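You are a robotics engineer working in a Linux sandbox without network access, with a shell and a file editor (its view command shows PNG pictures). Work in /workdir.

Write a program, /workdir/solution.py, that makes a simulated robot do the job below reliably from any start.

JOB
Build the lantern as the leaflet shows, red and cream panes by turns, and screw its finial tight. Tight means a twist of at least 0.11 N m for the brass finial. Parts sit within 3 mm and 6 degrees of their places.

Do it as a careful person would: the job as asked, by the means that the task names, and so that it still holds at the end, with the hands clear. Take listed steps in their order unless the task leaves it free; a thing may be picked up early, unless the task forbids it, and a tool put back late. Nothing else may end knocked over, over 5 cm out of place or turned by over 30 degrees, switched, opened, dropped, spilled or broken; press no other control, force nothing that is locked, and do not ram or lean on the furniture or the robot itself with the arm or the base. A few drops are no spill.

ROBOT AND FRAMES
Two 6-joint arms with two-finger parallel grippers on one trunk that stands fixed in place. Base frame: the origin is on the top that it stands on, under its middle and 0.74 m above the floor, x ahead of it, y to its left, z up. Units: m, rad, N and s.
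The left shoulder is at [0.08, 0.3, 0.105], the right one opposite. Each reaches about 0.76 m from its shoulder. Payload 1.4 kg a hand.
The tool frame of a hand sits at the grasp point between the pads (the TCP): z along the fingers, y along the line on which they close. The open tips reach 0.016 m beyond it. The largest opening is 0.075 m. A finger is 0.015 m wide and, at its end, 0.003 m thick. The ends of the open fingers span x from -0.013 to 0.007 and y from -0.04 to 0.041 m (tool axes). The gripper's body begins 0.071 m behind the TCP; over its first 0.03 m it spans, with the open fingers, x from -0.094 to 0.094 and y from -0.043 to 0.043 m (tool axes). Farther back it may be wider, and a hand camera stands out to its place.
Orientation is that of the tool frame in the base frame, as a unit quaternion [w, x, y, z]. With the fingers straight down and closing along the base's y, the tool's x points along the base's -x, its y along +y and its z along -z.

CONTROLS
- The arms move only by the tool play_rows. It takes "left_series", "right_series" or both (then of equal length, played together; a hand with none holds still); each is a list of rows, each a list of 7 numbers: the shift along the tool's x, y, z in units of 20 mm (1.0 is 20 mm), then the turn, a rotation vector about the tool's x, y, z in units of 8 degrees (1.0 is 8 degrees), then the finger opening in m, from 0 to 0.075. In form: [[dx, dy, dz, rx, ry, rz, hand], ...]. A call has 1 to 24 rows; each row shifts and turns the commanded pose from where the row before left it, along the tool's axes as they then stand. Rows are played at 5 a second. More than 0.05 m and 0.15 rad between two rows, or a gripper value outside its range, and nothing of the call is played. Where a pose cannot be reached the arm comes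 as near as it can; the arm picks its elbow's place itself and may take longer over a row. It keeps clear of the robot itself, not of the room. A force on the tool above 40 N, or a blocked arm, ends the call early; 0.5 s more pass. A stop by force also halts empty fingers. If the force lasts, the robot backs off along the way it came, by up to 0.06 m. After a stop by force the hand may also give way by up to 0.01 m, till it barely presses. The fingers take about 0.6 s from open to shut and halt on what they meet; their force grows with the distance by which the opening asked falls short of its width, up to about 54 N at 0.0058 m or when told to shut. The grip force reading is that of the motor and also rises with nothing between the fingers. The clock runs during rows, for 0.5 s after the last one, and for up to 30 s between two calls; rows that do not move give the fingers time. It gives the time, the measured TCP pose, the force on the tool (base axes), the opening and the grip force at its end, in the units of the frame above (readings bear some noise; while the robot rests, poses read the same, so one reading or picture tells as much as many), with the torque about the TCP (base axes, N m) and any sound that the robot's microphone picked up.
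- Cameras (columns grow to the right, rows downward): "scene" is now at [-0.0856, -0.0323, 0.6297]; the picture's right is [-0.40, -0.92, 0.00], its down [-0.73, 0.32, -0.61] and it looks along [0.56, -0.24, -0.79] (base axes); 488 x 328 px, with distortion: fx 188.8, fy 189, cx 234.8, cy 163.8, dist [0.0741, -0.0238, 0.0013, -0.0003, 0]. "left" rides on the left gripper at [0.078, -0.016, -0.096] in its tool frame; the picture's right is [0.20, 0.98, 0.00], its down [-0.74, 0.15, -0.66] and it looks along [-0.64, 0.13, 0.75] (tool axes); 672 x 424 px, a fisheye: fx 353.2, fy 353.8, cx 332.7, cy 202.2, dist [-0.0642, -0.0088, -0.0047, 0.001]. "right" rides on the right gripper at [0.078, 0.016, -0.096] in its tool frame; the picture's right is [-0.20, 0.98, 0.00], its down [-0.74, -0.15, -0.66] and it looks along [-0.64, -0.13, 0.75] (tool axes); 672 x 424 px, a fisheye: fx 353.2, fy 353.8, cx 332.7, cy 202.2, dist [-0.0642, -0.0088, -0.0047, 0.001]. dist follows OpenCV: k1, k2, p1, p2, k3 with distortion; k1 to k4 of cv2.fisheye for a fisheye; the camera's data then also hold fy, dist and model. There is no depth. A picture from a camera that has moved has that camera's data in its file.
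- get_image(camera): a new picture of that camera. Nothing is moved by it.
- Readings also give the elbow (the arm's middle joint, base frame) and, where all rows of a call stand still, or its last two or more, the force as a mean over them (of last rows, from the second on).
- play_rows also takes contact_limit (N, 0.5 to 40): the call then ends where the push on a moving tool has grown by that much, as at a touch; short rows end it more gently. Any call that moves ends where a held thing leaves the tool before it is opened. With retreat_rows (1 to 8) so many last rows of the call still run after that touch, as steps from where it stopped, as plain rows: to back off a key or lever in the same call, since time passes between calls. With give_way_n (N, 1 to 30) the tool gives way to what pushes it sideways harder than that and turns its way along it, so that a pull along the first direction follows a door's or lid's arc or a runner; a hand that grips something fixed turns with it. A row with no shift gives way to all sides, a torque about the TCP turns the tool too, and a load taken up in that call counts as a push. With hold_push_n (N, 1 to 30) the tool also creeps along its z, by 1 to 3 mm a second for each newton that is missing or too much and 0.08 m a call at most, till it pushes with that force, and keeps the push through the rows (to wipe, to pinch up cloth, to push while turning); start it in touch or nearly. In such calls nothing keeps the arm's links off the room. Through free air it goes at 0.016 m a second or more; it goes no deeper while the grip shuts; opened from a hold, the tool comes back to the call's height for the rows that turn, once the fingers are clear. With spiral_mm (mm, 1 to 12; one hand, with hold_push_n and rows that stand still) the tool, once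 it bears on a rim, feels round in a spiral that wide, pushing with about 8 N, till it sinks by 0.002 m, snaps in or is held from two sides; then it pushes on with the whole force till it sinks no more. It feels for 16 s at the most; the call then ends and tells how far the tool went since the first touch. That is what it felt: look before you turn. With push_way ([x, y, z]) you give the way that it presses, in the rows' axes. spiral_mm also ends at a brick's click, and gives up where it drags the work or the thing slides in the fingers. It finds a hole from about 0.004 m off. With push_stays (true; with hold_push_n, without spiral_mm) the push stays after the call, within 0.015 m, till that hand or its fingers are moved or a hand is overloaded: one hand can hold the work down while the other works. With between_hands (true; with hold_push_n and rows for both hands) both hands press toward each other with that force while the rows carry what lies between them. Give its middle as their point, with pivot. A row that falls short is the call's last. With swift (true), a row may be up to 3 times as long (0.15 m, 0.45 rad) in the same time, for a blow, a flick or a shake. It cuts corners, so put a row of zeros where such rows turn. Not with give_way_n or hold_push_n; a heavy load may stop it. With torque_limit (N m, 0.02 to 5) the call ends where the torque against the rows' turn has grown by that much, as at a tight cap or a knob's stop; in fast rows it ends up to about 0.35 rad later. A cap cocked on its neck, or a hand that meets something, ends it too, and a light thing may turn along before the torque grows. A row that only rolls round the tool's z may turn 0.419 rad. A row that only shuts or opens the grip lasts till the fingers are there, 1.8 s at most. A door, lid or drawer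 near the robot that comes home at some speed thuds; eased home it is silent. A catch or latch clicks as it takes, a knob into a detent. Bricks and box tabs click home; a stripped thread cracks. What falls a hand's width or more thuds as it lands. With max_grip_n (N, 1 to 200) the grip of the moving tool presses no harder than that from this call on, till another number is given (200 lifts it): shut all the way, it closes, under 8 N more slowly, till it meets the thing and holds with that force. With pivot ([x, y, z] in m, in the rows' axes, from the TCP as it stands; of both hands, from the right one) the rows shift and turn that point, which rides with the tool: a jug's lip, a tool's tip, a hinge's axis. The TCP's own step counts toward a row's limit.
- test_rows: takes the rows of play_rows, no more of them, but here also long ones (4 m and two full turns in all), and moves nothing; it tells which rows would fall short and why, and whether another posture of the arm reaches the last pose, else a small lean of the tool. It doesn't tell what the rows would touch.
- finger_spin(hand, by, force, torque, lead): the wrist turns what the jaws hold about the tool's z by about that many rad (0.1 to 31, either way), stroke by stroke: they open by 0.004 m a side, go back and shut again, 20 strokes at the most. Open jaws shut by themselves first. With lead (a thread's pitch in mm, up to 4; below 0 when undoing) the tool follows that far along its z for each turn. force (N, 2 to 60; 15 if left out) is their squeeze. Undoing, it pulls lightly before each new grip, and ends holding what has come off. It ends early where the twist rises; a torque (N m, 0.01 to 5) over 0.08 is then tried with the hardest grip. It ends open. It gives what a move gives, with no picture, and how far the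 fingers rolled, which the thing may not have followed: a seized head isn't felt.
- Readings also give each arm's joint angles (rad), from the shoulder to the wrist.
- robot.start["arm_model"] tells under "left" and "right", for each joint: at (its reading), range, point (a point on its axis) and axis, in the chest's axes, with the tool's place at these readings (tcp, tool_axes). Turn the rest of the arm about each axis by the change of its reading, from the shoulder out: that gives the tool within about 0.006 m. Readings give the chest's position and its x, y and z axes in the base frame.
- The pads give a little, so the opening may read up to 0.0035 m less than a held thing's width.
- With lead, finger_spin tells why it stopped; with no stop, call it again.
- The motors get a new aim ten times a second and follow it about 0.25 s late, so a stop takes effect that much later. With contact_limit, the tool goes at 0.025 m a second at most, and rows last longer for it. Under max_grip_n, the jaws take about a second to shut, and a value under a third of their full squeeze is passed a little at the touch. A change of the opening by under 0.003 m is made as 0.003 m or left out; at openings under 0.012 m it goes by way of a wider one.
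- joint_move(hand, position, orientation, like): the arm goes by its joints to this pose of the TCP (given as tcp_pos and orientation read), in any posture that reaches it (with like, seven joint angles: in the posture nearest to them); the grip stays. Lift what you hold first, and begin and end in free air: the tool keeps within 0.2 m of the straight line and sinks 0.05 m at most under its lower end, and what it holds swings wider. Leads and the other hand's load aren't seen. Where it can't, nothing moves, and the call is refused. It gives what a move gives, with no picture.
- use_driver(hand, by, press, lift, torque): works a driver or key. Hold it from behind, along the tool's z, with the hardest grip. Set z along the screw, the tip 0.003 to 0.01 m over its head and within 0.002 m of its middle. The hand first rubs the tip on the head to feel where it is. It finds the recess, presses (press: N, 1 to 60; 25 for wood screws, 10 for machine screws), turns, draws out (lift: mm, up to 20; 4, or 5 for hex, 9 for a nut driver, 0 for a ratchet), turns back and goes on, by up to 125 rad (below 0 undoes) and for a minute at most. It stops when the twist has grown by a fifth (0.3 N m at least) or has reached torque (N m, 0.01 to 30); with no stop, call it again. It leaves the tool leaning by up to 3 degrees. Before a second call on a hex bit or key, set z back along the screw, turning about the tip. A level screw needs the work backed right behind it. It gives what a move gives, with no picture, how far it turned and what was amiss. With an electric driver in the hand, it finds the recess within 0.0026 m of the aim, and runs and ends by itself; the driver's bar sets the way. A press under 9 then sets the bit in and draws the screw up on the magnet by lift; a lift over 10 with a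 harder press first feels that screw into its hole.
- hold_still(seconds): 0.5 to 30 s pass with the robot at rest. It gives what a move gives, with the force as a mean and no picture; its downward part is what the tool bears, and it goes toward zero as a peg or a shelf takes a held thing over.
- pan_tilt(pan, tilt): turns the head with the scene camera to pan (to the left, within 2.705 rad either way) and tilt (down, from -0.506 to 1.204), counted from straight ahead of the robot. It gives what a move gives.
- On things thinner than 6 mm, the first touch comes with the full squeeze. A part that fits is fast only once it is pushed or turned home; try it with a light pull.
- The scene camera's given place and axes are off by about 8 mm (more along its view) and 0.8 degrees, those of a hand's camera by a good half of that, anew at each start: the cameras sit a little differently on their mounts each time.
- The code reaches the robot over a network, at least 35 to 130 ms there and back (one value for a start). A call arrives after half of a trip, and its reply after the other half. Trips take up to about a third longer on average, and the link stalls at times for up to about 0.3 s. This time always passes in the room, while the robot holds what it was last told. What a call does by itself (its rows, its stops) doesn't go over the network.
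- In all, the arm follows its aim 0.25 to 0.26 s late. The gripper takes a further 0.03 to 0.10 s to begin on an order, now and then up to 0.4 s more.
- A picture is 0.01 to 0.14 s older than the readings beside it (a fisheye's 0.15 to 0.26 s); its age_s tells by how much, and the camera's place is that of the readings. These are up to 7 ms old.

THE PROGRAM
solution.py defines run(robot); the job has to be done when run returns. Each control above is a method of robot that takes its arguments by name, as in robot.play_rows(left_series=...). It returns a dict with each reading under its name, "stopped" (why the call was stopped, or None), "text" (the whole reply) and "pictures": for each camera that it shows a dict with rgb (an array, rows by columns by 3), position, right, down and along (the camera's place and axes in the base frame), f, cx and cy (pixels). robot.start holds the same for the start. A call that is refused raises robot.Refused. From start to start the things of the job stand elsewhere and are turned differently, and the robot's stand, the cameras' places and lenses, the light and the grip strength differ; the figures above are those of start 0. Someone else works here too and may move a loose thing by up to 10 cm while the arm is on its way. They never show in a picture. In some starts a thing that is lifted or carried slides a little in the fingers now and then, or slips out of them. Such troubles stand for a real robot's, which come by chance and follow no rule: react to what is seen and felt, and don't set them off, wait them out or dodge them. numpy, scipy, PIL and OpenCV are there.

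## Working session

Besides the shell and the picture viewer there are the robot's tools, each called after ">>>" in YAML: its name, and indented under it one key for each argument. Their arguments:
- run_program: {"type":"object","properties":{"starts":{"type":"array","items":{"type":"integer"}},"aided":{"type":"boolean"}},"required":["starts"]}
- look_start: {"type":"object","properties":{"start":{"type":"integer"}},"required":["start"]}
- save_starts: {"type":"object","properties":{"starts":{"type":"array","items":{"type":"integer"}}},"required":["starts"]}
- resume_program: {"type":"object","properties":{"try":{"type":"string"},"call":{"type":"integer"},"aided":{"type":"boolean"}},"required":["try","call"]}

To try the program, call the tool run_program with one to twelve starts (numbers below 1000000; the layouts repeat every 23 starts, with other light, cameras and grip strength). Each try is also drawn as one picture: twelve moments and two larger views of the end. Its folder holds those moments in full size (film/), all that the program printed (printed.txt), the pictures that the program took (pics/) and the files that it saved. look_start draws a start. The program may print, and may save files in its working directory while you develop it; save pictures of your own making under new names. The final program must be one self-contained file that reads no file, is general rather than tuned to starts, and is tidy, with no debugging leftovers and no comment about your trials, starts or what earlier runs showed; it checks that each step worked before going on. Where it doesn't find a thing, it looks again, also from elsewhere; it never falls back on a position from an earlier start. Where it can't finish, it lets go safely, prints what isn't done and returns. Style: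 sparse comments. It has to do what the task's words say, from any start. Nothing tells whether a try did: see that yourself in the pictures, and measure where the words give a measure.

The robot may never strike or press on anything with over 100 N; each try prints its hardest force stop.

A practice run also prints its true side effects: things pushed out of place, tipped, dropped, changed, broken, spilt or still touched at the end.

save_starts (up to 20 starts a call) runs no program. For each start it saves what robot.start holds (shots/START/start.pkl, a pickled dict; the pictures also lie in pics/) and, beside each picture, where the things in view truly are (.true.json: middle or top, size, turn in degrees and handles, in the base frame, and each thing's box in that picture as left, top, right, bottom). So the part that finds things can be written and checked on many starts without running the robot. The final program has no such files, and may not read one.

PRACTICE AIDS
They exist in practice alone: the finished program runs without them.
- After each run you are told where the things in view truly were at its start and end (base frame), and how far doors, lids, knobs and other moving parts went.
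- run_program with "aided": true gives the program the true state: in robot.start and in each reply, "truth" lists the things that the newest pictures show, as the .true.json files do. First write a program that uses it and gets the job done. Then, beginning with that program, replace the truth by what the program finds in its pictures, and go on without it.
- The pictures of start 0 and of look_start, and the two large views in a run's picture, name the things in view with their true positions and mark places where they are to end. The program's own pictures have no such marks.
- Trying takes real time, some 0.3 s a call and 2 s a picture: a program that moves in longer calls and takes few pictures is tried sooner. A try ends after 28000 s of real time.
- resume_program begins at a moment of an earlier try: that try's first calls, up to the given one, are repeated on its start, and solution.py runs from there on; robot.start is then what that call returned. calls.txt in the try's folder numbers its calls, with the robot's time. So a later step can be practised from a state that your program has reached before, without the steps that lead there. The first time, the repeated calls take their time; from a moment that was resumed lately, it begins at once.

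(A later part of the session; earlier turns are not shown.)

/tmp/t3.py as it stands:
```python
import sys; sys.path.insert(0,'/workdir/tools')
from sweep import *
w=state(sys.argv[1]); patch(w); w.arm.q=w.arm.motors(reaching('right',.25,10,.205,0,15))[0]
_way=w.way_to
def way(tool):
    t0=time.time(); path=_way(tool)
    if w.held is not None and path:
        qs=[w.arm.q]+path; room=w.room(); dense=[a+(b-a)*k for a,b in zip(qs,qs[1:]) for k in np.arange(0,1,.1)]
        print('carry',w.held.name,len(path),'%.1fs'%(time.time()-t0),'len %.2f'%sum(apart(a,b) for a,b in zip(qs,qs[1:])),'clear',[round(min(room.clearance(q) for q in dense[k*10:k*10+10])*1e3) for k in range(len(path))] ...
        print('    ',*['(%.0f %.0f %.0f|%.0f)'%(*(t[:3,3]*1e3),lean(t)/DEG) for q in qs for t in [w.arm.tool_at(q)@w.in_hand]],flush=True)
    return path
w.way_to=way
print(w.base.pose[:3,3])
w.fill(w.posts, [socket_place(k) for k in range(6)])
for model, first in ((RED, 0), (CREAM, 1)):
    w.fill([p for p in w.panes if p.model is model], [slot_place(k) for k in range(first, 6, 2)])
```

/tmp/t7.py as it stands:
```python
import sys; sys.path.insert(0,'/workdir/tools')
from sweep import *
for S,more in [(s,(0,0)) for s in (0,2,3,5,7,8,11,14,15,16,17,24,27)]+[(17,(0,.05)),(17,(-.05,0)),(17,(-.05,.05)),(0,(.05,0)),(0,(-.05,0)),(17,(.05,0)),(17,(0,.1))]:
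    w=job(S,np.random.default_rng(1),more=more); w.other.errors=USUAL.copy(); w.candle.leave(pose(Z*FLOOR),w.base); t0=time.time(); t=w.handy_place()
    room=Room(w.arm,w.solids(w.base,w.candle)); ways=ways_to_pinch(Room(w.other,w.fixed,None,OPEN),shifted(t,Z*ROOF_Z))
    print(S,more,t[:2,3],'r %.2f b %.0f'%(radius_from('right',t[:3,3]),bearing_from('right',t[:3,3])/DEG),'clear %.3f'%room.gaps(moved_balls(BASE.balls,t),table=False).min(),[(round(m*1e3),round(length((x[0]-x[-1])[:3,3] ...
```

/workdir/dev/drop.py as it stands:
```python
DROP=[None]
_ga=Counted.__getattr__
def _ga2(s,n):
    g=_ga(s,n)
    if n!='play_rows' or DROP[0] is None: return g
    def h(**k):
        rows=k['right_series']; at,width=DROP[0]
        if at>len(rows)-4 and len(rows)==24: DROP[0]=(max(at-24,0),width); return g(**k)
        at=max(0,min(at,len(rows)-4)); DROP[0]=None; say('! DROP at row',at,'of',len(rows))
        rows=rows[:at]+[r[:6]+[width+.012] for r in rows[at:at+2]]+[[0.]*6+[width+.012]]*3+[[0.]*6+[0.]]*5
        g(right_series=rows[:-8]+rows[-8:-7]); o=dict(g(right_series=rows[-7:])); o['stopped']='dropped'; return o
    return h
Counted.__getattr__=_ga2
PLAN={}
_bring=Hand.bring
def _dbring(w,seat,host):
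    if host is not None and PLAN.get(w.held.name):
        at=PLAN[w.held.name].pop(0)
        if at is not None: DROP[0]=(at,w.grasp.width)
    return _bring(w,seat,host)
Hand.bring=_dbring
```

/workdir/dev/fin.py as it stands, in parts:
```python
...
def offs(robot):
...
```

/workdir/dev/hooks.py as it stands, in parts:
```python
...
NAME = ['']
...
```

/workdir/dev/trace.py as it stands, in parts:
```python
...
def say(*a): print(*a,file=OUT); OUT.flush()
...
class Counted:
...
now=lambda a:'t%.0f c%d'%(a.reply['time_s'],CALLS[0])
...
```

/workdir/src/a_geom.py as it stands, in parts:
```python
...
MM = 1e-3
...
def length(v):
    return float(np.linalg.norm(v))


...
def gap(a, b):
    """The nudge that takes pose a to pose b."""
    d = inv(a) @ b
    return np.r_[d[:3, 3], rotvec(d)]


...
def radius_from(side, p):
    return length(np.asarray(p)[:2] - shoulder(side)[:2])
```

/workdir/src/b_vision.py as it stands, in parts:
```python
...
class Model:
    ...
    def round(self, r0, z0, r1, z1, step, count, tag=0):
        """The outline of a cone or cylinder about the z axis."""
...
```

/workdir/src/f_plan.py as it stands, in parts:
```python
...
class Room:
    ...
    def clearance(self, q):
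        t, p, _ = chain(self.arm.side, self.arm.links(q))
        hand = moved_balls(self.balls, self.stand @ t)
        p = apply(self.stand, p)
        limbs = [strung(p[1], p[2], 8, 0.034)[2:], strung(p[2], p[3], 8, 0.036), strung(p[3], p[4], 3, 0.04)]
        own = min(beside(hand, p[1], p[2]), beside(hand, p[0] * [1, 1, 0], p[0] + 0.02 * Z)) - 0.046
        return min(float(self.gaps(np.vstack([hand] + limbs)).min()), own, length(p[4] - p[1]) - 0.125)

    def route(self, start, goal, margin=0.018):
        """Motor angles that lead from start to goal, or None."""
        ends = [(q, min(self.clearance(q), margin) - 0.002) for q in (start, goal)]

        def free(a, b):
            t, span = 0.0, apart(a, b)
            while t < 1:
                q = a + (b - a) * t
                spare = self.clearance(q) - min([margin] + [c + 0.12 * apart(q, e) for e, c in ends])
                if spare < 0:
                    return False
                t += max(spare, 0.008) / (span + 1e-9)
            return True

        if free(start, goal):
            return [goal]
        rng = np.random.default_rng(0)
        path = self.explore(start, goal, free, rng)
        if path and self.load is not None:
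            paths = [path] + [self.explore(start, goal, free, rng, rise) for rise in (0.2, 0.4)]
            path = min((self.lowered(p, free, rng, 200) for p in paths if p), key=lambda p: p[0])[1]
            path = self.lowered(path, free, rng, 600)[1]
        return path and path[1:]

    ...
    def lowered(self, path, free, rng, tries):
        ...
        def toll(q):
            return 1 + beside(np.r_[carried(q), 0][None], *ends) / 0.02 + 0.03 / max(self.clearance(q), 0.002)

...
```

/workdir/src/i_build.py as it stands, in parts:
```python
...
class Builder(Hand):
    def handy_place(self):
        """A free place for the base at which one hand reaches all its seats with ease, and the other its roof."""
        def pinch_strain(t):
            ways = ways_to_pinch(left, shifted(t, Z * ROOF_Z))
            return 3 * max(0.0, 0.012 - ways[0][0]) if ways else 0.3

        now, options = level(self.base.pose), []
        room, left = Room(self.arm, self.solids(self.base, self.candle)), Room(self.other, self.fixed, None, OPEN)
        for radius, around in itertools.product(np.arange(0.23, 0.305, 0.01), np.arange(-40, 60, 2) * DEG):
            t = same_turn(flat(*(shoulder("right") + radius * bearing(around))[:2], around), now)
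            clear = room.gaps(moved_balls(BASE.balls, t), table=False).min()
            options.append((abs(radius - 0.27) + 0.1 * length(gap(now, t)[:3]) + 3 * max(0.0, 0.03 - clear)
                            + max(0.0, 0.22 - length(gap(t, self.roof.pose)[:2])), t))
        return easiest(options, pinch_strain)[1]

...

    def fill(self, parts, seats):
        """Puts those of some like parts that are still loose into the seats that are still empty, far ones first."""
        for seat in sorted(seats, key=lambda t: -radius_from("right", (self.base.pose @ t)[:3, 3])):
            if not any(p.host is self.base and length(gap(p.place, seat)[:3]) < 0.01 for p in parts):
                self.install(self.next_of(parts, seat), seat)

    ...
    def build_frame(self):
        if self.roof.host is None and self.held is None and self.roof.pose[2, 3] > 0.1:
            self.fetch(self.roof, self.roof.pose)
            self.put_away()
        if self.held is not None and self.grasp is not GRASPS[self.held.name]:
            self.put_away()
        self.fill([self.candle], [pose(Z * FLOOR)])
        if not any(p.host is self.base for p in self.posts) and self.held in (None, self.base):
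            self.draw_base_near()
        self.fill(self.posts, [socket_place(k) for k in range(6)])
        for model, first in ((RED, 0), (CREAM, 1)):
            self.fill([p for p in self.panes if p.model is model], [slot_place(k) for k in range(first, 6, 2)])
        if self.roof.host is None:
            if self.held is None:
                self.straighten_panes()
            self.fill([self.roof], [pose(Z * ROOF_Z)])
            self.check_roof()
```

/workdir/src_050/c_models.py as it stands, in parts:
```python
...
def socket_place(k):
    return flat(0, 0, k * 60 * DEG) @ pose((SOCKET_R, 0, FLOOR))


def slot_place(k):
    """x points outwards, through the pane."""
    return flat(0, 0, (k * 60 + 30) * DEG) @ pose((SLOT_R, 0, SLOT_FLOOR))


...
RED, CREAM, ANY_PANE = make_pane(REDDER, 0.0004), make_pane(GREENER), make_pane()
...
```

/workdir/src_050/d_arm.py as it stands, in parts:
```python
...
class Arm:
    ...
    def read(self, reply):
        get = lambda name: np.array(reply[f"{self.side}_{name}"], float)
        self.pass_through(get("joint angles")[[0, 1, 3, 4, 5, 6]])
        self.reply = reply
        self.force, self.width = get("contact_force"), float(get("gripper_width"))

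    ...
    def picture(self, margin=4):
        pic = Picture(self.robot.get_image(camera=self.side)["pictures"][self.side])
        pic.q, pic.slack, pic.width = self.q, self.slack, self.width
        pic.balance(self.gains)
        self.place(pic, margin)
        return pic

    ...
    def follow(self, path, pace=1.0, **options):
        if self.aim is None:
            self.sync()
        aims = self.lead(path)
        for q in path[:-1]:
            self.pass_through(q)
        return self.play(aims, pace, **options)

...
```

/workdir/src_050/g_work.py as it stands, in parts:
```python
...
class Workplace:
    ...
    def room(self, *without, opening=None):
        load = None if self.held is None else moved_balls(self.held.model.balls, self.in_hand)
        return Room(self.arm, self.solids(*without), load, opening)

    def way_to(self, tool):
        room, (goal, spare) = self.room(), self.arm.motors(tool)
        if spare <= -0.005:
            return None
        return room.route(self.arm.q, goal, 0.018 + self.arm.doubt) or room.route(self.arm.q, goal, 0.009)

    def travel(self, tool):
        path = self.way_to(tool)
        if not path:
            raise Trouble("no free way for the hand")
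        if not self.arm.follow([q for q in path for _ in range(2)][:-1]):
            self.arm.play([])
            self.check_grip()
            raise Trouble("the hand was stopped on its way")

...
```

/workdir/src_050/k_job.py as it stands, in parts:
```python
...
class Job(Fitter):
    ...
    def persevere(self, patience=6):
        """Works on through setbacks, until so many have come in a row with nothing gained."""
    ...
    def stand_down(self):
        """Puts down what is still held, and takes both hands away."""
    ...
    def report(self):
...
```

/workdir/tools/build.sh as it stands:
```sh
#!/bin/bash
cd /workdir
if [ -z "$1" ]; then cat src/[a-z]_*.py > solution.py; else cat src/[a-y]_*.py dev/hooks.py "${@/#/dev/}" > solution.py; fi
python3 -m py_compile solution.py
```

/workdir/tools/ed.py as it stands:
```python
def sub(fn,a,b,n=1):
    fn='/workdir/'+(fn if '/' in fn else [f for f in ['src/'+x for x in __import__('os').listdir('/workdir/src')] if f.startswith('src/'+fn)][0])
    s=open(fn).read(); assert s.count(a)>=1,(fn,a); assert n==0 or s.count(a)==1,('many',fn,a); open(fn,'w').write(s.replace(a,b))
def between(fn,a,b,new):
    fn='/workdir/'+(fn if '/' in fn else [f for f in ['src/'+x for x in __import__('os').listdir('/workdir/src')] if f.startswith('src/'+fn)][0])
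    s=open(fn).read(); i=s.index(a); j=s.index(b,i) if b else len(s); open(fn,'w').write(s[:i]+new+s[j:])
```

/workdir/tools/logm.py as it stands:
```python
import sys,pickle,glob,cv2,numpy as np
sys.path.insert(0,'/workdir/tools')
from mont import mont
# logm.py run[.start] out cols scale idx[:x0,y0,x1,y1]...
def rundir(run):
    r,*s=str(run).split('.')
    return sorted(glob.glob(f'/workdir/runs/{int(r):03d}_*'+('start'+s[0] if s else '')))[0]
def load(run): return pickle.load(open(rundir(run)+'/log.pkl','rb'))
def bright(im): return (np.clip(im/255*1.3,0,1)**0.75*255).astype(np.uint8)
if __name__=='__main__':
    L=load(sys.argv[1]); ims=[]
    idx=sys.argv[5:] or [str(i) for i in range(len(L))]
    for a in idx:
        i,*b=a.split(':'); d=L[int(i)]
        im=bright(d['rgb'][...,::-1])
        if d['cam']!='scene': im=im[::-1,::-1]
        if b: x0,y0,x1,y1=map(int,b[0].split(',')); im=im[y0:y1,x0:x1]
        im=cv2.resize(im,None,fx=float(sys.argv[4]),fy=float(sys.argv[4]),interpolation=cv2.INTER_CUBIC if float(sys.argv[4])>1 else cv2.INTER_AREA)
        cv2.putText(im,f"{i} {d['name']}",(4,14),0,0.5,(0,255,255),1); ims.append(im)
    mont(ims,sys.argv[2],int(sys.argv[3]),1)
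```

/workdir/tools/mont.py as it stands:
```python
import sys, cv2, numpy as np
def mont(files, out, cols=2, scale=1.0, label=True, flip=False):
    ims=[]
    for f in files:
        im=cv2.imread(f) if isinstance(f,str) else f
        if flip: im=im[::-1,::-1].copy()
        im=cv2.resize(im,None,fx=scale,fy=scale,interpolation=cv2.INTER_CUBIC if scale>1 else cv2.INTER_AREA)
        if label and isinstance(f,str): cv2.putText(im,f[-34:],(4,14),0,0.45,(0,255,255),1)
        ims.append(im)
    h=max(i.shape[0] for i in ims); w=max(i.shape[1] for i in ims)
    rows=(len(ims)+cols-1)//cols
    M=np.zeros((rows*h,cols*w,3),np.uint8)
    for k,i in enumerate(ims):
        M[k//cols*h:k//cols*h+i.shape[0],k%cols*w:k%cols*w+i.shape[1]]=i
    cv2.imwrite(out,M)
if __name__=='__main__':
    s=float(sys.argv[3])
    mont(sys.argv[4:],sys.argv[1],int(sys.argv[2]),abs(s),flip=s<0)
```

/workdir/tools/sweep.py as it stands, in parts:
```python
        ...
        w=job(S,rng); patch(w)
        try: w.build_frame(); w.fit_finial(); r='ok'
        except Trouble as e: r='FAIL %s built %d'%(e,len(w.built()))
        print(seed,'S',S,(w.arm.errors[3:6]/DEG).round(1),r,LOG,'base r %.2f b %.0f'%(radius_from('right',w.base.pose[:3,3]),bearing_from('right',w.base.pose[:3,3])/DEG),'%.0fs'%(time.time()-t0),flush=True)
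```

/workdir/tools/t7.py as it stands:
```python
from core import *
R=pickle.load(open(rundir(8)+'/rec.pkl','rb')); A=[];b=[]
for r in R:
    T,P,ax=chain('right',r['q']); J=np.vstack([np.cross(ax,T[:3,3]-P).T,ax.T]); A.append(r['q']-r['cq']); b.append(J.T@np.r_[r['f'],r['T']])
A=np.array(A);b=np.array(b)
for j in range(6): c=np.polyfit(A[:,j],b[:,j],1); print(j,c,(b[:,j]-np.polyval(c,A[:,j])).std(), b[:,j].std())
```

```bash
cd /workdir; python3 - <<'E'
import sys; sys.path.insert(0,'tools')
from ed import *
sub('f_',"/ 0.02 + 0.03 / max(self.clearance(q), 0.002)","/ 0.02 + (0.04 / max(self.clearance(q), MM)) ** 2")
sub('i_','''        """Puts those of some like parts that are still loose into the seats that are still empty, far ones first."""
        for seat in sorted(seats, key=lambda t: -radius_from("right", (self.base.pose @ t)[:3, 3])):
''','''        """Puts those of some like parts that are still loose into the seats that are still empty."""
        for seat in seats:
''')
sub('i_','''    def fill(self, parts, seats):''','''    def near_to_far(self, seats):
        return sorted(seats, key=lambda t: radius_from("right", (self.base.pose @ t)[:3, 3]))

    def fill(self, parts, seats):''')
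sub('i_','''        self.fill(self.posts, [socket_place(k) for k in range(6)])
        for model, first in ((RED, 0), (CREAM, 1)):
            self.fill([p for p in self.panes if p.model is model], [slot_place(k) for k in range(first, 6, 2)])
''','''        self.fill(self.posts, self.near_to_far(map(socket_place, range(6)))[::-1])
        for model, slots in ((RED, (0, 2, 4)), (CREAM, (1, 3, 5))):
            self.fill([p for p in self.panes if p.model is model], self.near_to_far(map(slot_place, slots)))
''')
s=open('/tmp/t3.py').read()
s=s[:s.index('w.fill(w.posts')]+'w.build_frame()\n'
open('/tmp/t3.py','w').write(s)
E
(OMP_NUM_THREADS=1 python3 /tmp/t3.py runs/049_start46/state_c211.pkl > /tmp/o2.txt &); OMP_NUM_THREADS=1 python3 /tmp/t3.py runs/050_start73/state_c42.pkl; sleep 5; cat /tmp/o2.txt
```

```text
[ 0.4107 -0.1919  0.    ]
carry candle 7 1.7s len 0.66 clear [16, 34, 39, 22, 37, 28, 23]
     (191 -231 16|0) (218 -223 34|3) (253 -220 41|1) (275 -214 41|7) (343 -204 68|2) (376 -199 70|4) (408 -191 55|4) (411 -192 41|0)
carry base 1 0.0s len 0.31 clear [18]
     (411 -192 18|0) (317 -216 18|0)
carry post 7 2.3s len 0.44 clear [6, 16, 22, 29, 24, 35, 15]
     (222 -22 20|0) (231 -25 31|2) (242 -68 36|4) (261 -89 35|5) (289 -98 38|3) (336 -125 67|3) (376 -172 66|3) (386 -194 44|0)
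carry post 7 2.9s len 0.55 clear [6, 19, 27, 23, 18, 26, 15]
     (268 -22 20|0) (263 -20 33|3) (289 -84 38|6) (382 -117 49|4) (445 -167 82|12) (425 -239 59|6) (390 -258 61|3) (371 -265 44|0)
carry post 7 2.0s len 0.37 clear [6, 16, 26, 27, 37, 20, 14]
     (222 24 20|0) (225 21 30|1) (241 -27 42|2) (274 -55 49|2) (290 -85 37|1) (309 -96 46|3) (328 -130 54|2) (332 -146 44|0)
carry post 7 2.0s len 0.47 clear [6, 17, 32, 30, 37, 22, 14]
     (268 24 20|0) (278 21 31|3) (273 4 46|3) (275 -36 52|3) (262 -93 39|4) (260 -110 48|5) (271 -156 56|2) (264 -168 44|0)
carry post 7 6.8s len 0.96 clear [6, 25, 39, 29, 18, 19, 16]
     (222 70 20|0) (212 42 39|1) (245 -29 53|7) (316 -56 62|14) (421 -109 114|26) (450 -229 119|26) (400 -322 81|16) (302 -287 44|0)
carry post 7 5.0s len 0.83 clear [6, 25, 31, 32, 22, 19, 15]
     (268 70 20|0) (269 76 39|3) (267 -7 54|1) (254 -93 39|4) (225 -103 51|7) (205 -161 51|5) (237 -225 60|2) (249 -239 44|0)
carry pane 7 8.5s len 0.69 clear [7, 22, 23, 20, 24, 23, 18]
     (241 -381 22|0) (250 -361 40|2) (209 -287 36|3) (173 -239 39|7) (189 -201 53|7) (209 -207 53|2) (200 -199 41|3) (225 -197 38|0)
carry pane 7 6.5s len 0.40 clear [7, 28, 18, 22, 22, 19, 17]
     (286 -381 22|0) (271 -379 43|2) (264 -343 53|5) (286 -332 50|3) (322 -325 47|1) (337 -322 45|2) (346 -313 41|1) (346 -306 38|0)
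carry pane 7 9.9s len 0.72 clear [7, 25, 18, 32, 32, 26, 18]
     (331 -382 22|0) (338 -370 46|5) (345 -356 146|22) (401 -332 186|31) (432 -272 165|29) (451 -200 147|27) (412 -122 96|16) (380 -146 38|0)
carry pane 7 2.2s len 0.45 clear [7, 18, 33, 26, 27, 26, 18]
     (376 -382 22|0) (373 -382 33|1) (352 -372 51|3) (332 -364 50|3) (290 -357 52|3) (257 -332 49|3) (248 -309 43|2) (254 -287 38|0)
carry pane 7 3.8s len 0.65 clear [7, 21, 20, 24, 26, 19, 18]
     (421 -382 22|0) (425 -368 36|1) (420 -329 45|4) (459 -261 67|11) (466 -175 78|15) (418 -123 65|11) (322 -82 41|6) (288 -127 38|0)
carry pane 7 2.3s len 0.51 clear [7, 21, 37, 36, 31, 31, 18]
     (467 -383 22|3) (460 -381 37|2) (448 -349 53|1) (442 -320 52|2) (438 -309 51|4) (432 -296 38|5) (433 -277 37|4) (409 -236 38|0)
carry roof 7 3.5s len 0.58 clear [2, 25, 21, 20, 24, 34, 15]
     (424 35 18|0) (419 14 27|2) (395 -31 71|4) (428 -63 157|10) (427 -97 198|14) (390 -142 212|11) (351 -188 204|7) (317 -216 178|0)
[ 0.3102 -0.1993  0.0004]
carry post 7 2.4s len 0.50 clear [6, 12, 22, 27, 25, 31, 15]
     (194 -24 20|0) (193 -27 26|1) (191 -40 36|1) (215 -81 38|3) (264 -93 46|2) (330 -122 69|5) (372 -156 62|4) (377 -173 45|0)
carry post 7 1.4s len 0.25 clear [6, 16, 26, 35, 31, 24, 14]
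     (240 -25 20|0) (238 -19 30|1) (253 -28 43|3) (272 -51 52|3) (294 -73 59|4) (318 -97 64|5) (322 -121 55|2) (320 -128 44|0)
carry post 7 4.6s len 0.63 clear [6, 16, 33, 23, 18, 22, 15]
     (194 22 20|0) (196 7 35|1) (248 -48 48|3) (301 -54 66|9) (403 -105 95|18) (442 -180 105|19) (405 -234 71|9) (366 -244 45|0)
carry post 7 1.8s len 0.44 clear [6, 15, 30, 32, 37, 21, 14]
     (240 21 20|0) (243 24 29|2) (250 7 47|3) (241 -44 51|2) (244 -91 43|3) (243 -103 48|3) (259 -142 57|3) (253 -155 44|0)
carry post 7 6.8s len 0.88 clear [6, 22, 36, 22, 18, 30, 15]
     (194 68 20|0) (193 46 36|0) (215 -9 52|1) (229 -91 49|1) (192 -147 64|4) (231 -211 64|3) (283 -254 64|3) (300 -271 44|0)
carry post 7 5.4s len 0.78 clear [6, 25, 38, 30, 18, 26, 15]
     (240 67 20|0) (252 78 39|5) (257 20 57|4) (239 -65 54|1) (215 -104 56|5) (195 -183 56|5) (230 -213 62|1) (243 -226 44|0)
carry pane 7 2.2s len 0.36 clear [7, 15, 24, 29, 18, 28, 17]
     (214 -382 22|0) (219 -380 30|1) (226 -355 39|3) (219 -336 45|2) (215 -323 46|1) (240 -301 47|2) (248 -289 42|1) (251 -274 38|0)
carry pane 7 9.3s len 0.90 clear [7, 19, 19, 19, 31, 24, 17]
     (259 -383 22|0) (260 -375 54|3) (279 -363 156|23) (352 -311 175|30) (362 -187 209|35) (344 -101 197|34) (279 -63 99|17) (275 -112 38|0)
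carry pane 7 4.1s len 0.65 clear [7, 25, 18, 27, 28, 27, 18]
     (304 -383 22|0) (310 -382 41|2) (286 -337 47|5) (302 -321 54|6) (354 -313 46|5) (404 -289 50|4) (432 -245 53|5) (403 -213 39|0)
carry pane 7 4.5s len 0.76 clear [7, 28, 27, 23, 18, 28, 18]
     (349 -383 22|0) (336 -371 50|1) (260 -322 53|5) (216 -287 59|5) (196 -283 59|5) (175 -238 53|4) (186 -208 45|4) (217 -186 38|0)
carry pane 7 1.4s len 0.40 clear [7, 20, 34, 37, 32, 24, 16]
     (394 -383 22|0) (390 -378 36|0) (380 -346 50|2) (372 -331 55|3) (368 -323 52|1) (361 -315 47|1) (352 -295 47|0) (345 -287 38|0)
carry pane 7 2.1s len 0.47 clear [7, 26, 35, 21, 27, 27, 18]
     (439 -383 22|2) (451 -369 41|4) (446 -284 43|1) (442 -223 38|1) (426 -145 45|3) (401 -115 47|3) (383 -116 44|2) (368 -125 39|0)
carry roof 7 4.7s len 0.51 clear [8, 28, 22, 19, 27, 27, 14]
     (358 21 18|0) (367 -4 33|0) (364 -12 109|8) (367 -20 175|16) (362 -63 215|19) (349 -112 213|15) (323 -174 199|7) (310 -199 178|0)
```

```bash
cd /workdir; cat > dev/p22.py <<'E'
def probe(robot):
    robot=Counted(robot); w=Job(robot); NAME[0]='survey'
    y=[t for t in robot.start['truth'] if t['name']=='lantern base'][0]['centre'][1]
    class Enough(BaseException): pass
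    if abs(y+.203)<.01:
        PLAN.update(pane=[None,5,None,None,4])
        _sp=w.straighten_panes
        def sp(): _sp(); raise Enough()
        w.straighten_panes=sp
    try:
        w.persevere(4); w.stand_down(); w.report(); say(offs(robot))
    except Enough: say(offs(robot))
    except Exception as e:
        print('ERROR',NAME[0],repr(e)); say(traceback.format_exc()); say(offs(robot)); w.arm.picture()
    print(now(w.arm))
E
tools/build.sh trace.py fin.py drop.py p22.py
```

```text
(no output)
```

>>> run_program:
  starts: [17,48]
  aided: true

```text
start 17: the program ran to its end; ended at 1720 s after 1083 calls; force stops 0; side effects: none; picture: runs/051_start17/film.png
truly, at the start (base frame, m): lantern base middle [0.249, -0.163, 0.016], turned 31.0 degrees; electric candle middle [0.462, -0.433, 0.033], turned 30.0 degrees; lantern post middle [0.207, 0.119, 0.075], turned -90.0 degrees; red silk pane middle [0.227, -0.332, 0.069], turned -90.0 degrees; lantern post middle [0.207, 0.073, 0.075], turned -90.0 degrees; cream silk pane middle [0.362, -0.332, 0.069], turned -90.0 degrees; lantern post middle [0.207, 0.027, 0.075], turned -90.0 degrees; red silk pane middle [0.276, -0.332, 0.069], turned -90.0 degrees; lantern post middle [0.253, 0.119, 0.075], turned -90.0 degrees; cream silk pane middle [0.407, -0.332, 0.069], turned -90.0 degrees; lantern post middle [0.253, 0.073, 0.075], turned -90.0 degrees; red silk pane middle [0.32, -0.332, 0.069], turned -90.0 degrees; lantern post middle [0.253, 0.027, 0.075], turned -90.0 degrees; cream silk pane middle [0.452, -0.332, 0.069], turned -90.0 degrees; lantern roof middle [0.398, 0.068, 0.034], turned -92.0 degrees; brass finial middle [0.337, -0.423, 0.012], turned 57.0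 degrees
truly, at the end (base frame, m): lantern base middle [0.294, -0.171, 0.016], turned 30.0 degrees; electric candle middle [0.294, -0.172, 0.051], turned 164.0 degrees; lantern post middle [0.232, -0.135, 0.092], turned -104.0 degrees; red silk pane middle [0.232, -0.172, 0.084], turned 90.0 degrees; lantern post middle [0.294, -0.099, 0.092], turned -120.0 degrees; cream silk pane middle [0.262, -0.225, 0.084], turned -30.0 degrees; lantern post middle [0.356, -0.135, 0.092], turned -120.0 degrees; red silk pane middle [0.325, -0.225, 0.084], turned 29.0 degrees; lantern post middle [0.232, -0.207, 0.092], turned -119.0 degrees; cream silk pane middle [0.262, -0.117, 0.084], turned 29.0 degrees; lantern post middle [0.294, -0.243, 0.092], turned -135.0 degrees; red silk pane middle [0.326, -0.118, 0.084], turned -30.0 degrees; lantern post middle [0.356, -0.207, 0.092], turned -149.0 degrees; cream silk pane middle [0.356, -0.172, 0.084], turned 90.0 degrees; lantern roof middle [0.294, -0.171, 0.187], turned -90.0 degrees; brass finial middle [0.294, -0.171, 0.232], turned -127.0 degrees
The lantern is built and its finial is tight.
t1720 c1083

start 48: the program ran to its end; ended at 771 s after 505 calls; force stops 0; side effects: ln pane2 on the floor; picture: runs/051_start48/film.png
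truly, at the start (base frame, m): lantern base middle [0.409, -0.203, 0.016], turned 83.0 degrees; electric candle middle [0.261, -0.203, 0.033], turned -155.0 degrees; lantern post middle [0.207, 0.069, 0.075], turned -90.0 degrees; red silk pane middle [0.227, -0.382, 0.069], turned -90.0 degrees; lantern post middle [0.207, 0.023, 0.075], turned -90.0 degrees; cream silk pane middle [0.362, -0.382, 0.069], turned -90.0 degrees; lantern post middle [0.207, -0.023, 0.075], turned -90.0 degrees; red silk pane middle [0.272, -0.382, 0.069], turned -90.0 degrees; lantern post middle [0.253, 0.069, 0.075], turned -90.0 degrees; cream silk pane middle [0.407, -0.382, 0.069], turned -90.0 degrees; lantern post middle [0.253, 0.023, 0.075], turned -90.0 degrees; red silk pane middle [0.317, -0.382, 0.069], turned -90.0 degrees; lantern post middle [0.253, -0.023, 0.075], turned -90.0 degrees; cream silk pane middle [0.452, -0.382, 0.069], turned -90.0 degrees; lantern roof middle [0.399, 0.027, 0.034], turned -99.0 degrees; model leg middle [0.367, 0.348, 0.033], turned -90.0 degrees
truly, at the end (base frame, m): lantern base middle [0.301, -0.227, 0.016], turned 78.0 degrees; electric candle middle [0.3, -0.227, 0.051], turned 179.0 degrees; lantern post middle [0.247, -0.179, 0.092], turned -147.0 degrees; red silk pane middle [0.238, -0.215, 0.084], turned 78.0 degrees; lantern post middle [0.315, -0.156, 0.092], turned -132.0 degrees; cream silk pane middle [0.362, -0.382, 0.069], turned -90.0 degrees; lantern post middle [0.369, -0.204, 0.092], turned -131.0 degrees; lantern post middle [0.232, -0.249, 0.092], turned -132.0 degrees; cream silk pane middle [0.407, -0.382, 0.069], turned -90.0 degrees; lantern post middle [0.286, -0.297, 0.092], turned -147.0 degrees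; red silk pane middle [0.317, -0.382, 0.069], turned -90.0 degrees; lantern post middle [0.355, -0.274, 0.092], turned -147.0 degrees; cream silk pane middle [0.452, -0.382, 0.069], turned -90.0 degrees; lantern roof middle [0.399, 0.027, 0.034], turned -99.0 degrees; brass finial middle [0.412, -0.493, 0.012], turned -87.0 degrees; model leg middle [0.223, 0.348, 0.033], turned -90.0 degrees
Setback: the pane is not where it was.
Setback: the pane is not where it was.
Setback: the pane is not where it was.
Setback: the pane is not where it was.
Not done: 1 x roof not fitted, 1 x finial not fitted, 5 x pane not fitted, finial not tight.
t771 c505
```

```bash
cd /workdir; grep -n "DROP" -B3 -A10 runs/051_start48/trace.txt | cut -c1-200; grep -n "^!\|^\*\|steer failed" runs/051_start17/trace.txt | cut -c1-200; sed -n '385,394p' runs/051_start48/calls.txt | cut -c1-600; ls runs/051_start48/film
```

```text
127-  rack 71 [ 0.3 -0.1  0.1 -0.   0.   0.1] 0.76/357
128-  taken  0.0042 55.0
129- PUT t558 c412
130:! DROP at row 5 of 24
131-   [put pane 578.0] heard: thud, thud
132-  DONE the pane is not where it was no truth
133-! Lost('the pane is not where it was') t580 c416 < work:2652 build_frame:2475 fill:2413 install:2394 put:2291 _dbring:2895 bring:2234 travel:1650 check_grip:1657
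134-* regain t580 c416
135-  locate base  [ 2.2  2.  -0.1  0.3  0.   0.3] None true-est [-15.  -12.    0.2] tilt 0/0.4
136-  locate roof  [ 0.8  1.2  0.9  0.2 -0.3 -0.4] None true-est [ -9.9 -10.5  -0.9] tilt 0/0.3
137-  locate finial  [-0.3 -2.2 -1.7  0.  -0.1  0. ] None no truth
138-  scour pane 72 84
139-  locate pane the pane is not where it was [0. 0. 0. 0. 0. 0.] None no truth
140-! Lost('the pane is not where it was') t620 c445 < regain:2645 locate:1817 scour:1807
1:* survey t11 c6
16:* draw_base_near t134 c75
131:!  SLID 72
132:! square t565 c412
202:* straighten_panes t935 c692
209:! slants 101 [ 0.    0.   -3.5   0.    0.    0.75] true [0, 0, -4, 0, 0, 0]
217:! slants 108 [ 0.     0.    -0.25  -0.125  0.     0.25 ] true [0, 0, 0, 0, 0, 0]
232:* steady_roof t1080 c769
233:* fetch t1084 c790
257:* screw_finial t1203 c852
278:* stand_down t1702 c1075
385 515.1 s play_rows
386 515.9 s play_rows
387 516.7 s play_rows
388 517.5 s play_rows
389 518.3 s play_rows
390 519.1 s play_rows
391 519.9 s play_rows
392 520.6 s play_rows
393 521.5 s play_rows
394 523.9 s play_rows
00_0s.png
01_23s.png
02_78s.png
03_106s.png
04_133s.png
05_188s.png
06_242s.png
07_335s.png
08_422s.png
09_532s.png
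10_771s.png
11_771s.png
```

```bash
cd /workdir; cat > /tmp/t10.py <<'E'
import sys; sys.path.insert(0,'/workdir/tools')
from core import *
for run,t0 in (('051_start48',556),('050_start48',519),('050_start73',464)):
    R=pickle.load(open(f'runs/{run}/rec.pkl','rb')); print(run)
    for r in [r for r in R if r['t']>t0][:5]: print(r['t'],r['tool'][:3,3],'z',r['tool'][:3,2].round(2),'y',r['tool'][:3,1].round(2),r['g'],r['gf'],r['f'],r['extra'])
E
python3 /tmp/t10.py; sed -n '410,420p' runs/051_start48/calls.txt; grep -n "DROP" -B3 -A12 runs/044_start34/trace.txt | cut -c1-160 | head -60; grep -l "DROP" runs/*/trace.txt
```

```text
051_start48
557.9 [ 0.2895 -0.3649  0.1364] z [ 0.   -0.26 -0.97] y [1.   0.01 0.  ] 0.0042 55.0 [-0.7  0.2 -0.9] []
578.0 [ 0.2477 -0.3835  0.2404] z [ 0.41 -0.41 -0.82] y [0.91 0.28 0.31] 0.0 42.3 [ 0.   0.1 -1.6] ['heard: thud, thud']
578.8 [ 0.2478 -0.3835  0.2405] z [ 0.41 -0.41 -0.82] y [0.91 0.28 0.31] 0.0 41.8 [0.1 0.  0.2] []
580.0 [ 0.2478 -0.3835  0.2405] z [ 0.41 -0.41 -0.82] y [0.91 0.28 0.31] 0.0 41.9 [ 0.3 -0.5 -0.2] []
580.8 [ 0.2478 -0.3835  0.2405] z [ 0.41 -0.41 -0.82] y [0.91 0.28 0.31] 0.0 41.7 [ 0.8 -0.1 -0.4] []
050_start48
521.0 [ 0.288  -0.3659  0.1375] z [-0.01 -0.26 -0.97] y [ 1.    0.01 -0.01] 0.0042 55.1 [-0.9  0.2 -0.9] []
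527.6 [ 0.2945 -0.3573  0.28  ] z [ 0.54 -0.3  -0.78] y [0.81 0.43 0.4 ] 0.0 41.4 [-1.1 -0.6 -0.1] ['heard: thud, thud']
528.4 [ 0.2945 -0.3576  0.2801] z [ 0.54 -0.3  -0.78] y [0.81 0.42 0.4 ] 0.0 41.6 [ 0.8  0.2 -0.2] []
529.6 [ 0.2945 -0.3576  0.2801] z [ 0.54 -0.3  -0.78] y [0.81 0.42 0.4 ] 0.0 41.5 [ 1.1  0.  -0.5] []
530.4 [ 0.2945 -0.3576  0.2801] z [ 0.54 -0.3  -0.78] y [0.81 0.42 0.4 ] 0.0 41.6 [-0.1 -0.5  0. ] []
050_start73
466.1 [ 0.241  -0.3722  0.1386] z [ 0.   -0.26 -0.97] y [ 1.   -0.01  0.  ] 0.004 51.5 [-1.2 -0.1 -1.8] []
473.0 [ 0.1762 -0.4567  0.1966] z [ 0.02 -0.47 -0.88] y [ 0.67 -0.65  0.36] 0.0 38.6 [ 1.   0.6 -1.7] ['heard: thud']
473.8 [ 0.1762 -0.4563  0.1961] z [ 0.02 -0.47 -0.88] y [ 0.67 -0.65  0.36] 0.0 37.8 [-0.1 -0.1  0. ] []
475.1 [ 0.1762 -0.4563  0.1961] z [ 0.02 -0.47 -0.88] y [ 0.67 -0.65  0.36] 0.0 38.6 [-0.8  0.1 -0.5] []
475.9 [ 0.1764 -0.4562  0.1961] z [ 0.02 -0.47 -0.88] y [ 0.67 -0.65  0.36] 0.0 38.6 [-0.4  0.7 -0.5] []
410 553.4 s get_image
411 555.5 s play_rows
412 557.9 s play_rows
413 575.8 s play_rows
414 578.0 s play_rows
415 578.8 s joint_move
416 580.0 s play_rows
417 580.8 s joint_move
418 583.2 s play_rows
419 585.6 s play_rows
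420 585.7 s get_image
58-  held 63 slid 0.6 [-0.2  0.3  0.3  0.  -0.1 -0. ] 0.80/69 used true-est [ 0.2  0.  -0.7] tilt 0/0.3
59-  taken  0.0118 41.7
60- PUT t347 c234
61:! DROP at row 3 of 16
62-   [put post 353.2]
63-  DONE the post is not where it was no truth
64-! Lost('the post is not where it was') t355 c238 < work:2558 build_frame:2361 fill:2307 install:2291 put:2195 _dbring:2796 bring:2139 travel:1602 check_grip:
65-* regain t355 c238
66-  locate base  [-0.3 -1.1  0.1  0.1  0.1 -0. ] None true-est [1.9 2.1 0.6] tilt 0/0.1
67-  locate roof  [ 0.2 -0.4 -0.5  0.1 -0.   0.1] None true-est [0.1 1.9 1.1] tilt 0/0.1
68-  locate finial  [ 0.1 -0.5 -0.2  0.   0.   0. ] None no truth
69-  scour post 64 76
70-   refine 13 [ 157.  -233.     6.5] -> [ 156.1 -233.5    6.2] lean 89.9 0.90
71-   refine 13 [ 145.  -251.     6.5] -> [ 156.1 -233.5    6.3] lean 90.1 0.90
72-   refine 13 [ 157.  -239.    21.5] -> [ 156.1 -233.5    6.2] lean 89.9 0.90
73-   refine 13 [ 172.  -218.    21.5] -> [ 156.2 -233.4    6.2] lean 90.1 0.89
--
108-  held 92 slid 0.8 [-1.   0.3  0.   0.1  0.1 -0. ] 0.78/107 used true-est [-1.5 -2.3 -0.5] tilt 0/0.2
109-  taken  0.0118 42.1
110- PUT t536 c349
111:! DROP at row 5 of 14
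112-   [put post 541.3]
113-  DONE the post is not where it was no truth
114-! Lost('the post is not where it was') t543 c353 < work:2558 build_frame:2361 fill:2307 install:2291 put:2195 _dbring:2796 bring:2139 travel:1602 check_grip
115-* regain t543 c353
116-  locate base  [-0.7  1.7  0.7  0.4 -0.1  0.3] None true-est [ 0.5 -1.7 -0.7] tilt 0/0.3
117-  locate roof  [-0.5  0.   0.1  0.   0.  -0. ] None true-est [-0.2  0.3 -0.3] tilt 0/0.1
118-  locate finial  [ 0.3 -0.1 -1.  -0.   0.  -0. ] None no truth
119-  scour post 93 105
120-   refine 13 [ 430.  -278.     6.5] -> [ 427.4 -277.8    7.8] lean 90.2 0.88
121-   refine 13 [ 412.  -266.     6.5] -> [ 427.5 -277.8    7.6] lean 89.7 0.88
122-   refine 13 [ 421.  -284.    21.5] -> [ 427.5 -277.8    7.7] lean 90.0 0.88
123-   refine 13 [ 403.  -272.    21.5] -> [ 427.  -277.8    8.2] lean 89.9 0.88
runs/043_start17/trace.txt
runs/043_start2/trace.txt
runs/044_start34/trace.txt
runs/047_start38/trace.txt
runs/048_start46/trace.txt
runs/048_start50/trace.txt
runs/049_start46/trace.txt
runs/049_start50/trace.txt
runs/050_start48/trace.txt
runs/050_start73/trace.txt
runs/051_start48/trace.txt
```

```bash
cd /workdir; python3 - <<'E'
import sys; sys.path.insert(0,'tools')
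from ed import *
sub('g_',"""        return room.route(self.arm.q, goal, 0.018 + self.arm.doubt) or room.route(self.arm.q, goal, 0.009)
""","""        margin = 0.012 if self.held in self.panes else 0.018 + self.arm.doubt
        return room.route(self.arm.q, goal, margin) or room.route(self.arm.q, goal, 0.009)
""")
sub('g_',"if not self.arm.follow([q for q in path for _ in range(2)][:-1]):","if not self.arm.follow([q for q in path for _ in range(2)][:-1], 0.5 if self.held in self.panes else 1.0):")
sub('f_',"def route(self, start, goal, margin=0.018):","def route(self, start, goal, margin):")
sub('i_',"""            options.append((abs(radius - 0.27) + 0.1 * length(gap(now, t)[:3]) + 3 * max(0.0, 0.03 - clear)
                            + max(0.0, 0.22 - length(gap(t, self.roof.pose)[:2])), t))""","""            crowding = (3 * max(0.0, 0.03 - clear) + 0.3 * max(0.0, 0.055 - clear)
                        + max(0.0, 0.22 - length(gap(t, self.roof.pose)[:2])))
            options.append((abs(radius - 0.27) + 0.1 * length(gap(now, t)[:3]) + crowding, t))""")
E
OMP_NUM_THREADS=1 python3 /tmp/t7.py | head -13;  (OMP_NUM_THREADS=1 python3 /tmp/t3.py runs/051_start17/state_c42.pkl > /tmp/o2.txt &); OMP_NUM_THREADS=1 python3 /tmp/t3.py $(ls runs/051_start48/state_c4[0-9].pkl) | grep -A1 pane; sleep 5; grep -A1 pane /tmp/o2.txt; ls runs/051_start17/*.pkl | head -30 | tr '\n' ' '
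```

```text
0 (0, 0) [ 0.3103 -0.1989] r 0.27 b 22 clear 0.055 [(32, 112), (24, 112), (17, 78), (15, 78)] 0s
2 (0, 0) [ 0.3103 -0.1989] r 0.27 b 22 clear 0.055 [(32, 112), (24, 112), (17, 78), (15, 78)] 0s
3 (0, 0) [ 0.3103 -0.1989] r 0.27 b 22 clear 0.055 [(32, 112), (24, 112), (17, 78), (15, 78)] 0s
5 (0, 0) [ 0.3067 -0.1902] r 0.27 b 24 clear 0.056 [(22, 112), (18, 112), (14, 78), (13, 78)] 0s
7 (0, 0) [ 0.3103 -0.1989] r 0.27 b 22 clear 0.055 [(32, 112), (24, 112), (17, 78), (15, 78)] 0s
8 (0, 0) [ 0.3103 -0.1989] r 0.27 b 22 clear 0.055 [(32, 112), (24, 112), (17, 78), (15, 78)] 0s
11 (0, 0) [ 0.3298 -0.3094] r 0.27 b -2 clear 0.054 [(48, 112), (47, 112), (17, 78), (17, 78)] 0s
14 (0, 0) [ 0.3067 -0.1902] r 0.27 b 24 clear 0.056 [(22, 112), (18, 112), (14, 78), (13, 78)] 0s
15 (0, 0) [ 0.322  -0.3653] r 0.27 b -14 clear 0.041 [(36, 112), (18, 112), (11, 78), (9, 78), (4, 78)] 0s
16 (0, 0) [ 0.3103 -0.1989] r 0.27 b 22 clear 0.055 [(32, 112), (24, 112), (17, 78), (15, 78)] 0s
17 (0, 0) [ 0.2838 -0.149 ] r 0.27 b 34 clear 0.054 [(7, 78), (3, 78)] 1s
24 (0, 0) [ 0.3103 -0.1989] r 0.27 b 22 clear 0.055 [(32, 112), (24, 112), (17, 78), (15, 78)] 0s
27 (0, 0) [ 0.3103 -0.1989] r 0.27 b 22 clear 0.055 [(32, 112), (24, 112), (17, 78), (15, 78)] 0s
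carry pane 7 7.6s len 0.68 clear [7, 22, 28, 24, 17, 20, 18]
     (244 -374 22|0) (235 -377 38|3) (235 -325 48|1) (207 -277 41|4) (177 -247 39|7) (168 -204 50|9) (185 -193 43|5) (213 -180 38|0)
carry pane 7 2.8s len 0.38 clear [7, 16, 26, 14, 22, 22, 18]
     (289 -374 22|0) (293 -371 32|1) (290 -354 44|1) (285 -322 42|2) (303 -310 40|1) (321 -308 36|1) (345 -302 42|2) (345 -276 38|0)
carry pane 7 4.8s len 0.57 clear [7, 21, 13, 18, 28, 19, 18]
     (334 -373 22|0) (350 -362 36|4) (347 -311 38|4) (391 -294 56|8) (449 -233 82|16) (451 -178 79|15) (410 -109 65|10) (362 -114 38|0)
carry pane 7 2.4s len 0.46 clear [7, 17, 32, 32, 26, 26, 18]
     (379 -372 22|0) (365 -370 32|1) (355 -350 47|0) (330 -348 50|3) (297 -340 50|4) (274 -321 44|3) (252 -291 41|3) (251 -266 38|0)
carry pane 7 4.6s len 0.70 clear [7, 19, 25, 12, 24, 22, 18]
     (424 -372 22|0) (440 -353 38|6) (437 -286 61|12) (443 -217 92|19) (416 -112 124|25) (357 -68 115|22) (295 -61 82|13) (268 -104 38|0)
carry pane 7 2.4s len 0.53 clear [7, 19, 26, 35, 34, 30, 17]
     (469 -371 22|3) (473 -373 35|4) (461 -321 52|4) (432 -288 38|3) (431 -277 36|4) (429 -274 38|5) (420 -254 35|6) (401 -200 38|0)
carry pane 7 4.3s len 0.65 clear [7, 19, 33, 28, 17, 13, 17]
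     (226 -326 22|0) (221 -322 34|0) (213 -305 49|3) (202 -279 50|5) (199 -251 43|7) (175 -249 37|10) (167 -200 36|5) (190 -156 38|0)
carry pane 7 3.4s len 0.43 clear [7, 22, 26, 13, 22, 24, 16]
     (271 -326 22|0) (270 -321 38|2) (264 -305 44|1) (259 -282 46|3) (287 -264 47|2) (307 -272 42|2) (329 -258 44|2) (336 -227 38|0)
carry pane 7 5.5s len 0.61 clear [7, 18, 15, 14, 26, 18, 18]
     (316 -326 22|0) (315 -326 37|3) (304 -274 40|6) (363 -248 45|3) (418 -160 49|6) (417 -116 58|8) (377 -57 55|8) (325 -64 38|0)
carry pane 7 2.2s len 0.41 clear [7, 14, 31, 32, 30, 25, 17]
     (361 -326 22|0) (358 -325 29|0) (357 -315 46|2) (329 -303 49|1) (308 -301 51|2) (284 -293 49|3) (251 -260 43|2) (243 -234 38|0)
carry pane 7 4.4s len 0.65 clear [7, 18, 29, 28, 14, 18, 18]
     (406 -327 22|0) (405 -315 38|1) (424 -231 47|6) (433 -164 60|10) (425 -123 70|13) (355 -42 71|12) (260 -12 61|10) (231 -71 38|0)
carry pane 7 2.4s len 0.55 clear [7, 20, 33, 32, 37, 32, 15]
     (451 -327 22|3) (457 -327 35|5) (445 -288 49|5) (428 -254 56|4) (412 -242 42|5) (402 -224 38|5) (401 -206 35|4) (378 -142 38|0)
runs/051_start17/log.pkl runs/051_start17/rec.pkl runs/051_start17/state_c1075.pkl runs/051_start17/state_c131.pkl runs/051_start17/state_c171.pkl runs/051_start17/state_c209.pkl runs/051_start17/state_c249.pkl runs/051_start17/state_c290.pkl runs/051_start17/state_c327.pkl runs/051_start17/state_c396.pkl runs/051_start17/state_c42.pkl runs/051_start17/state_c467.pkl runs/051_start17/state_c510.pkl runs/051_start17/state_c546.pkl runs/051_start17/state_c579.pkl runs/051_start17/state_c692.pkl runs/051_start17/state_c729.pkl runs/051_start17/state_c75.pkl runs/051_start17/state_c769.pkl runs/051_start17/state_c790.pkl runs/051_start17/state_c852.pkl runs/051_start17/state_c99.pkl 
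```

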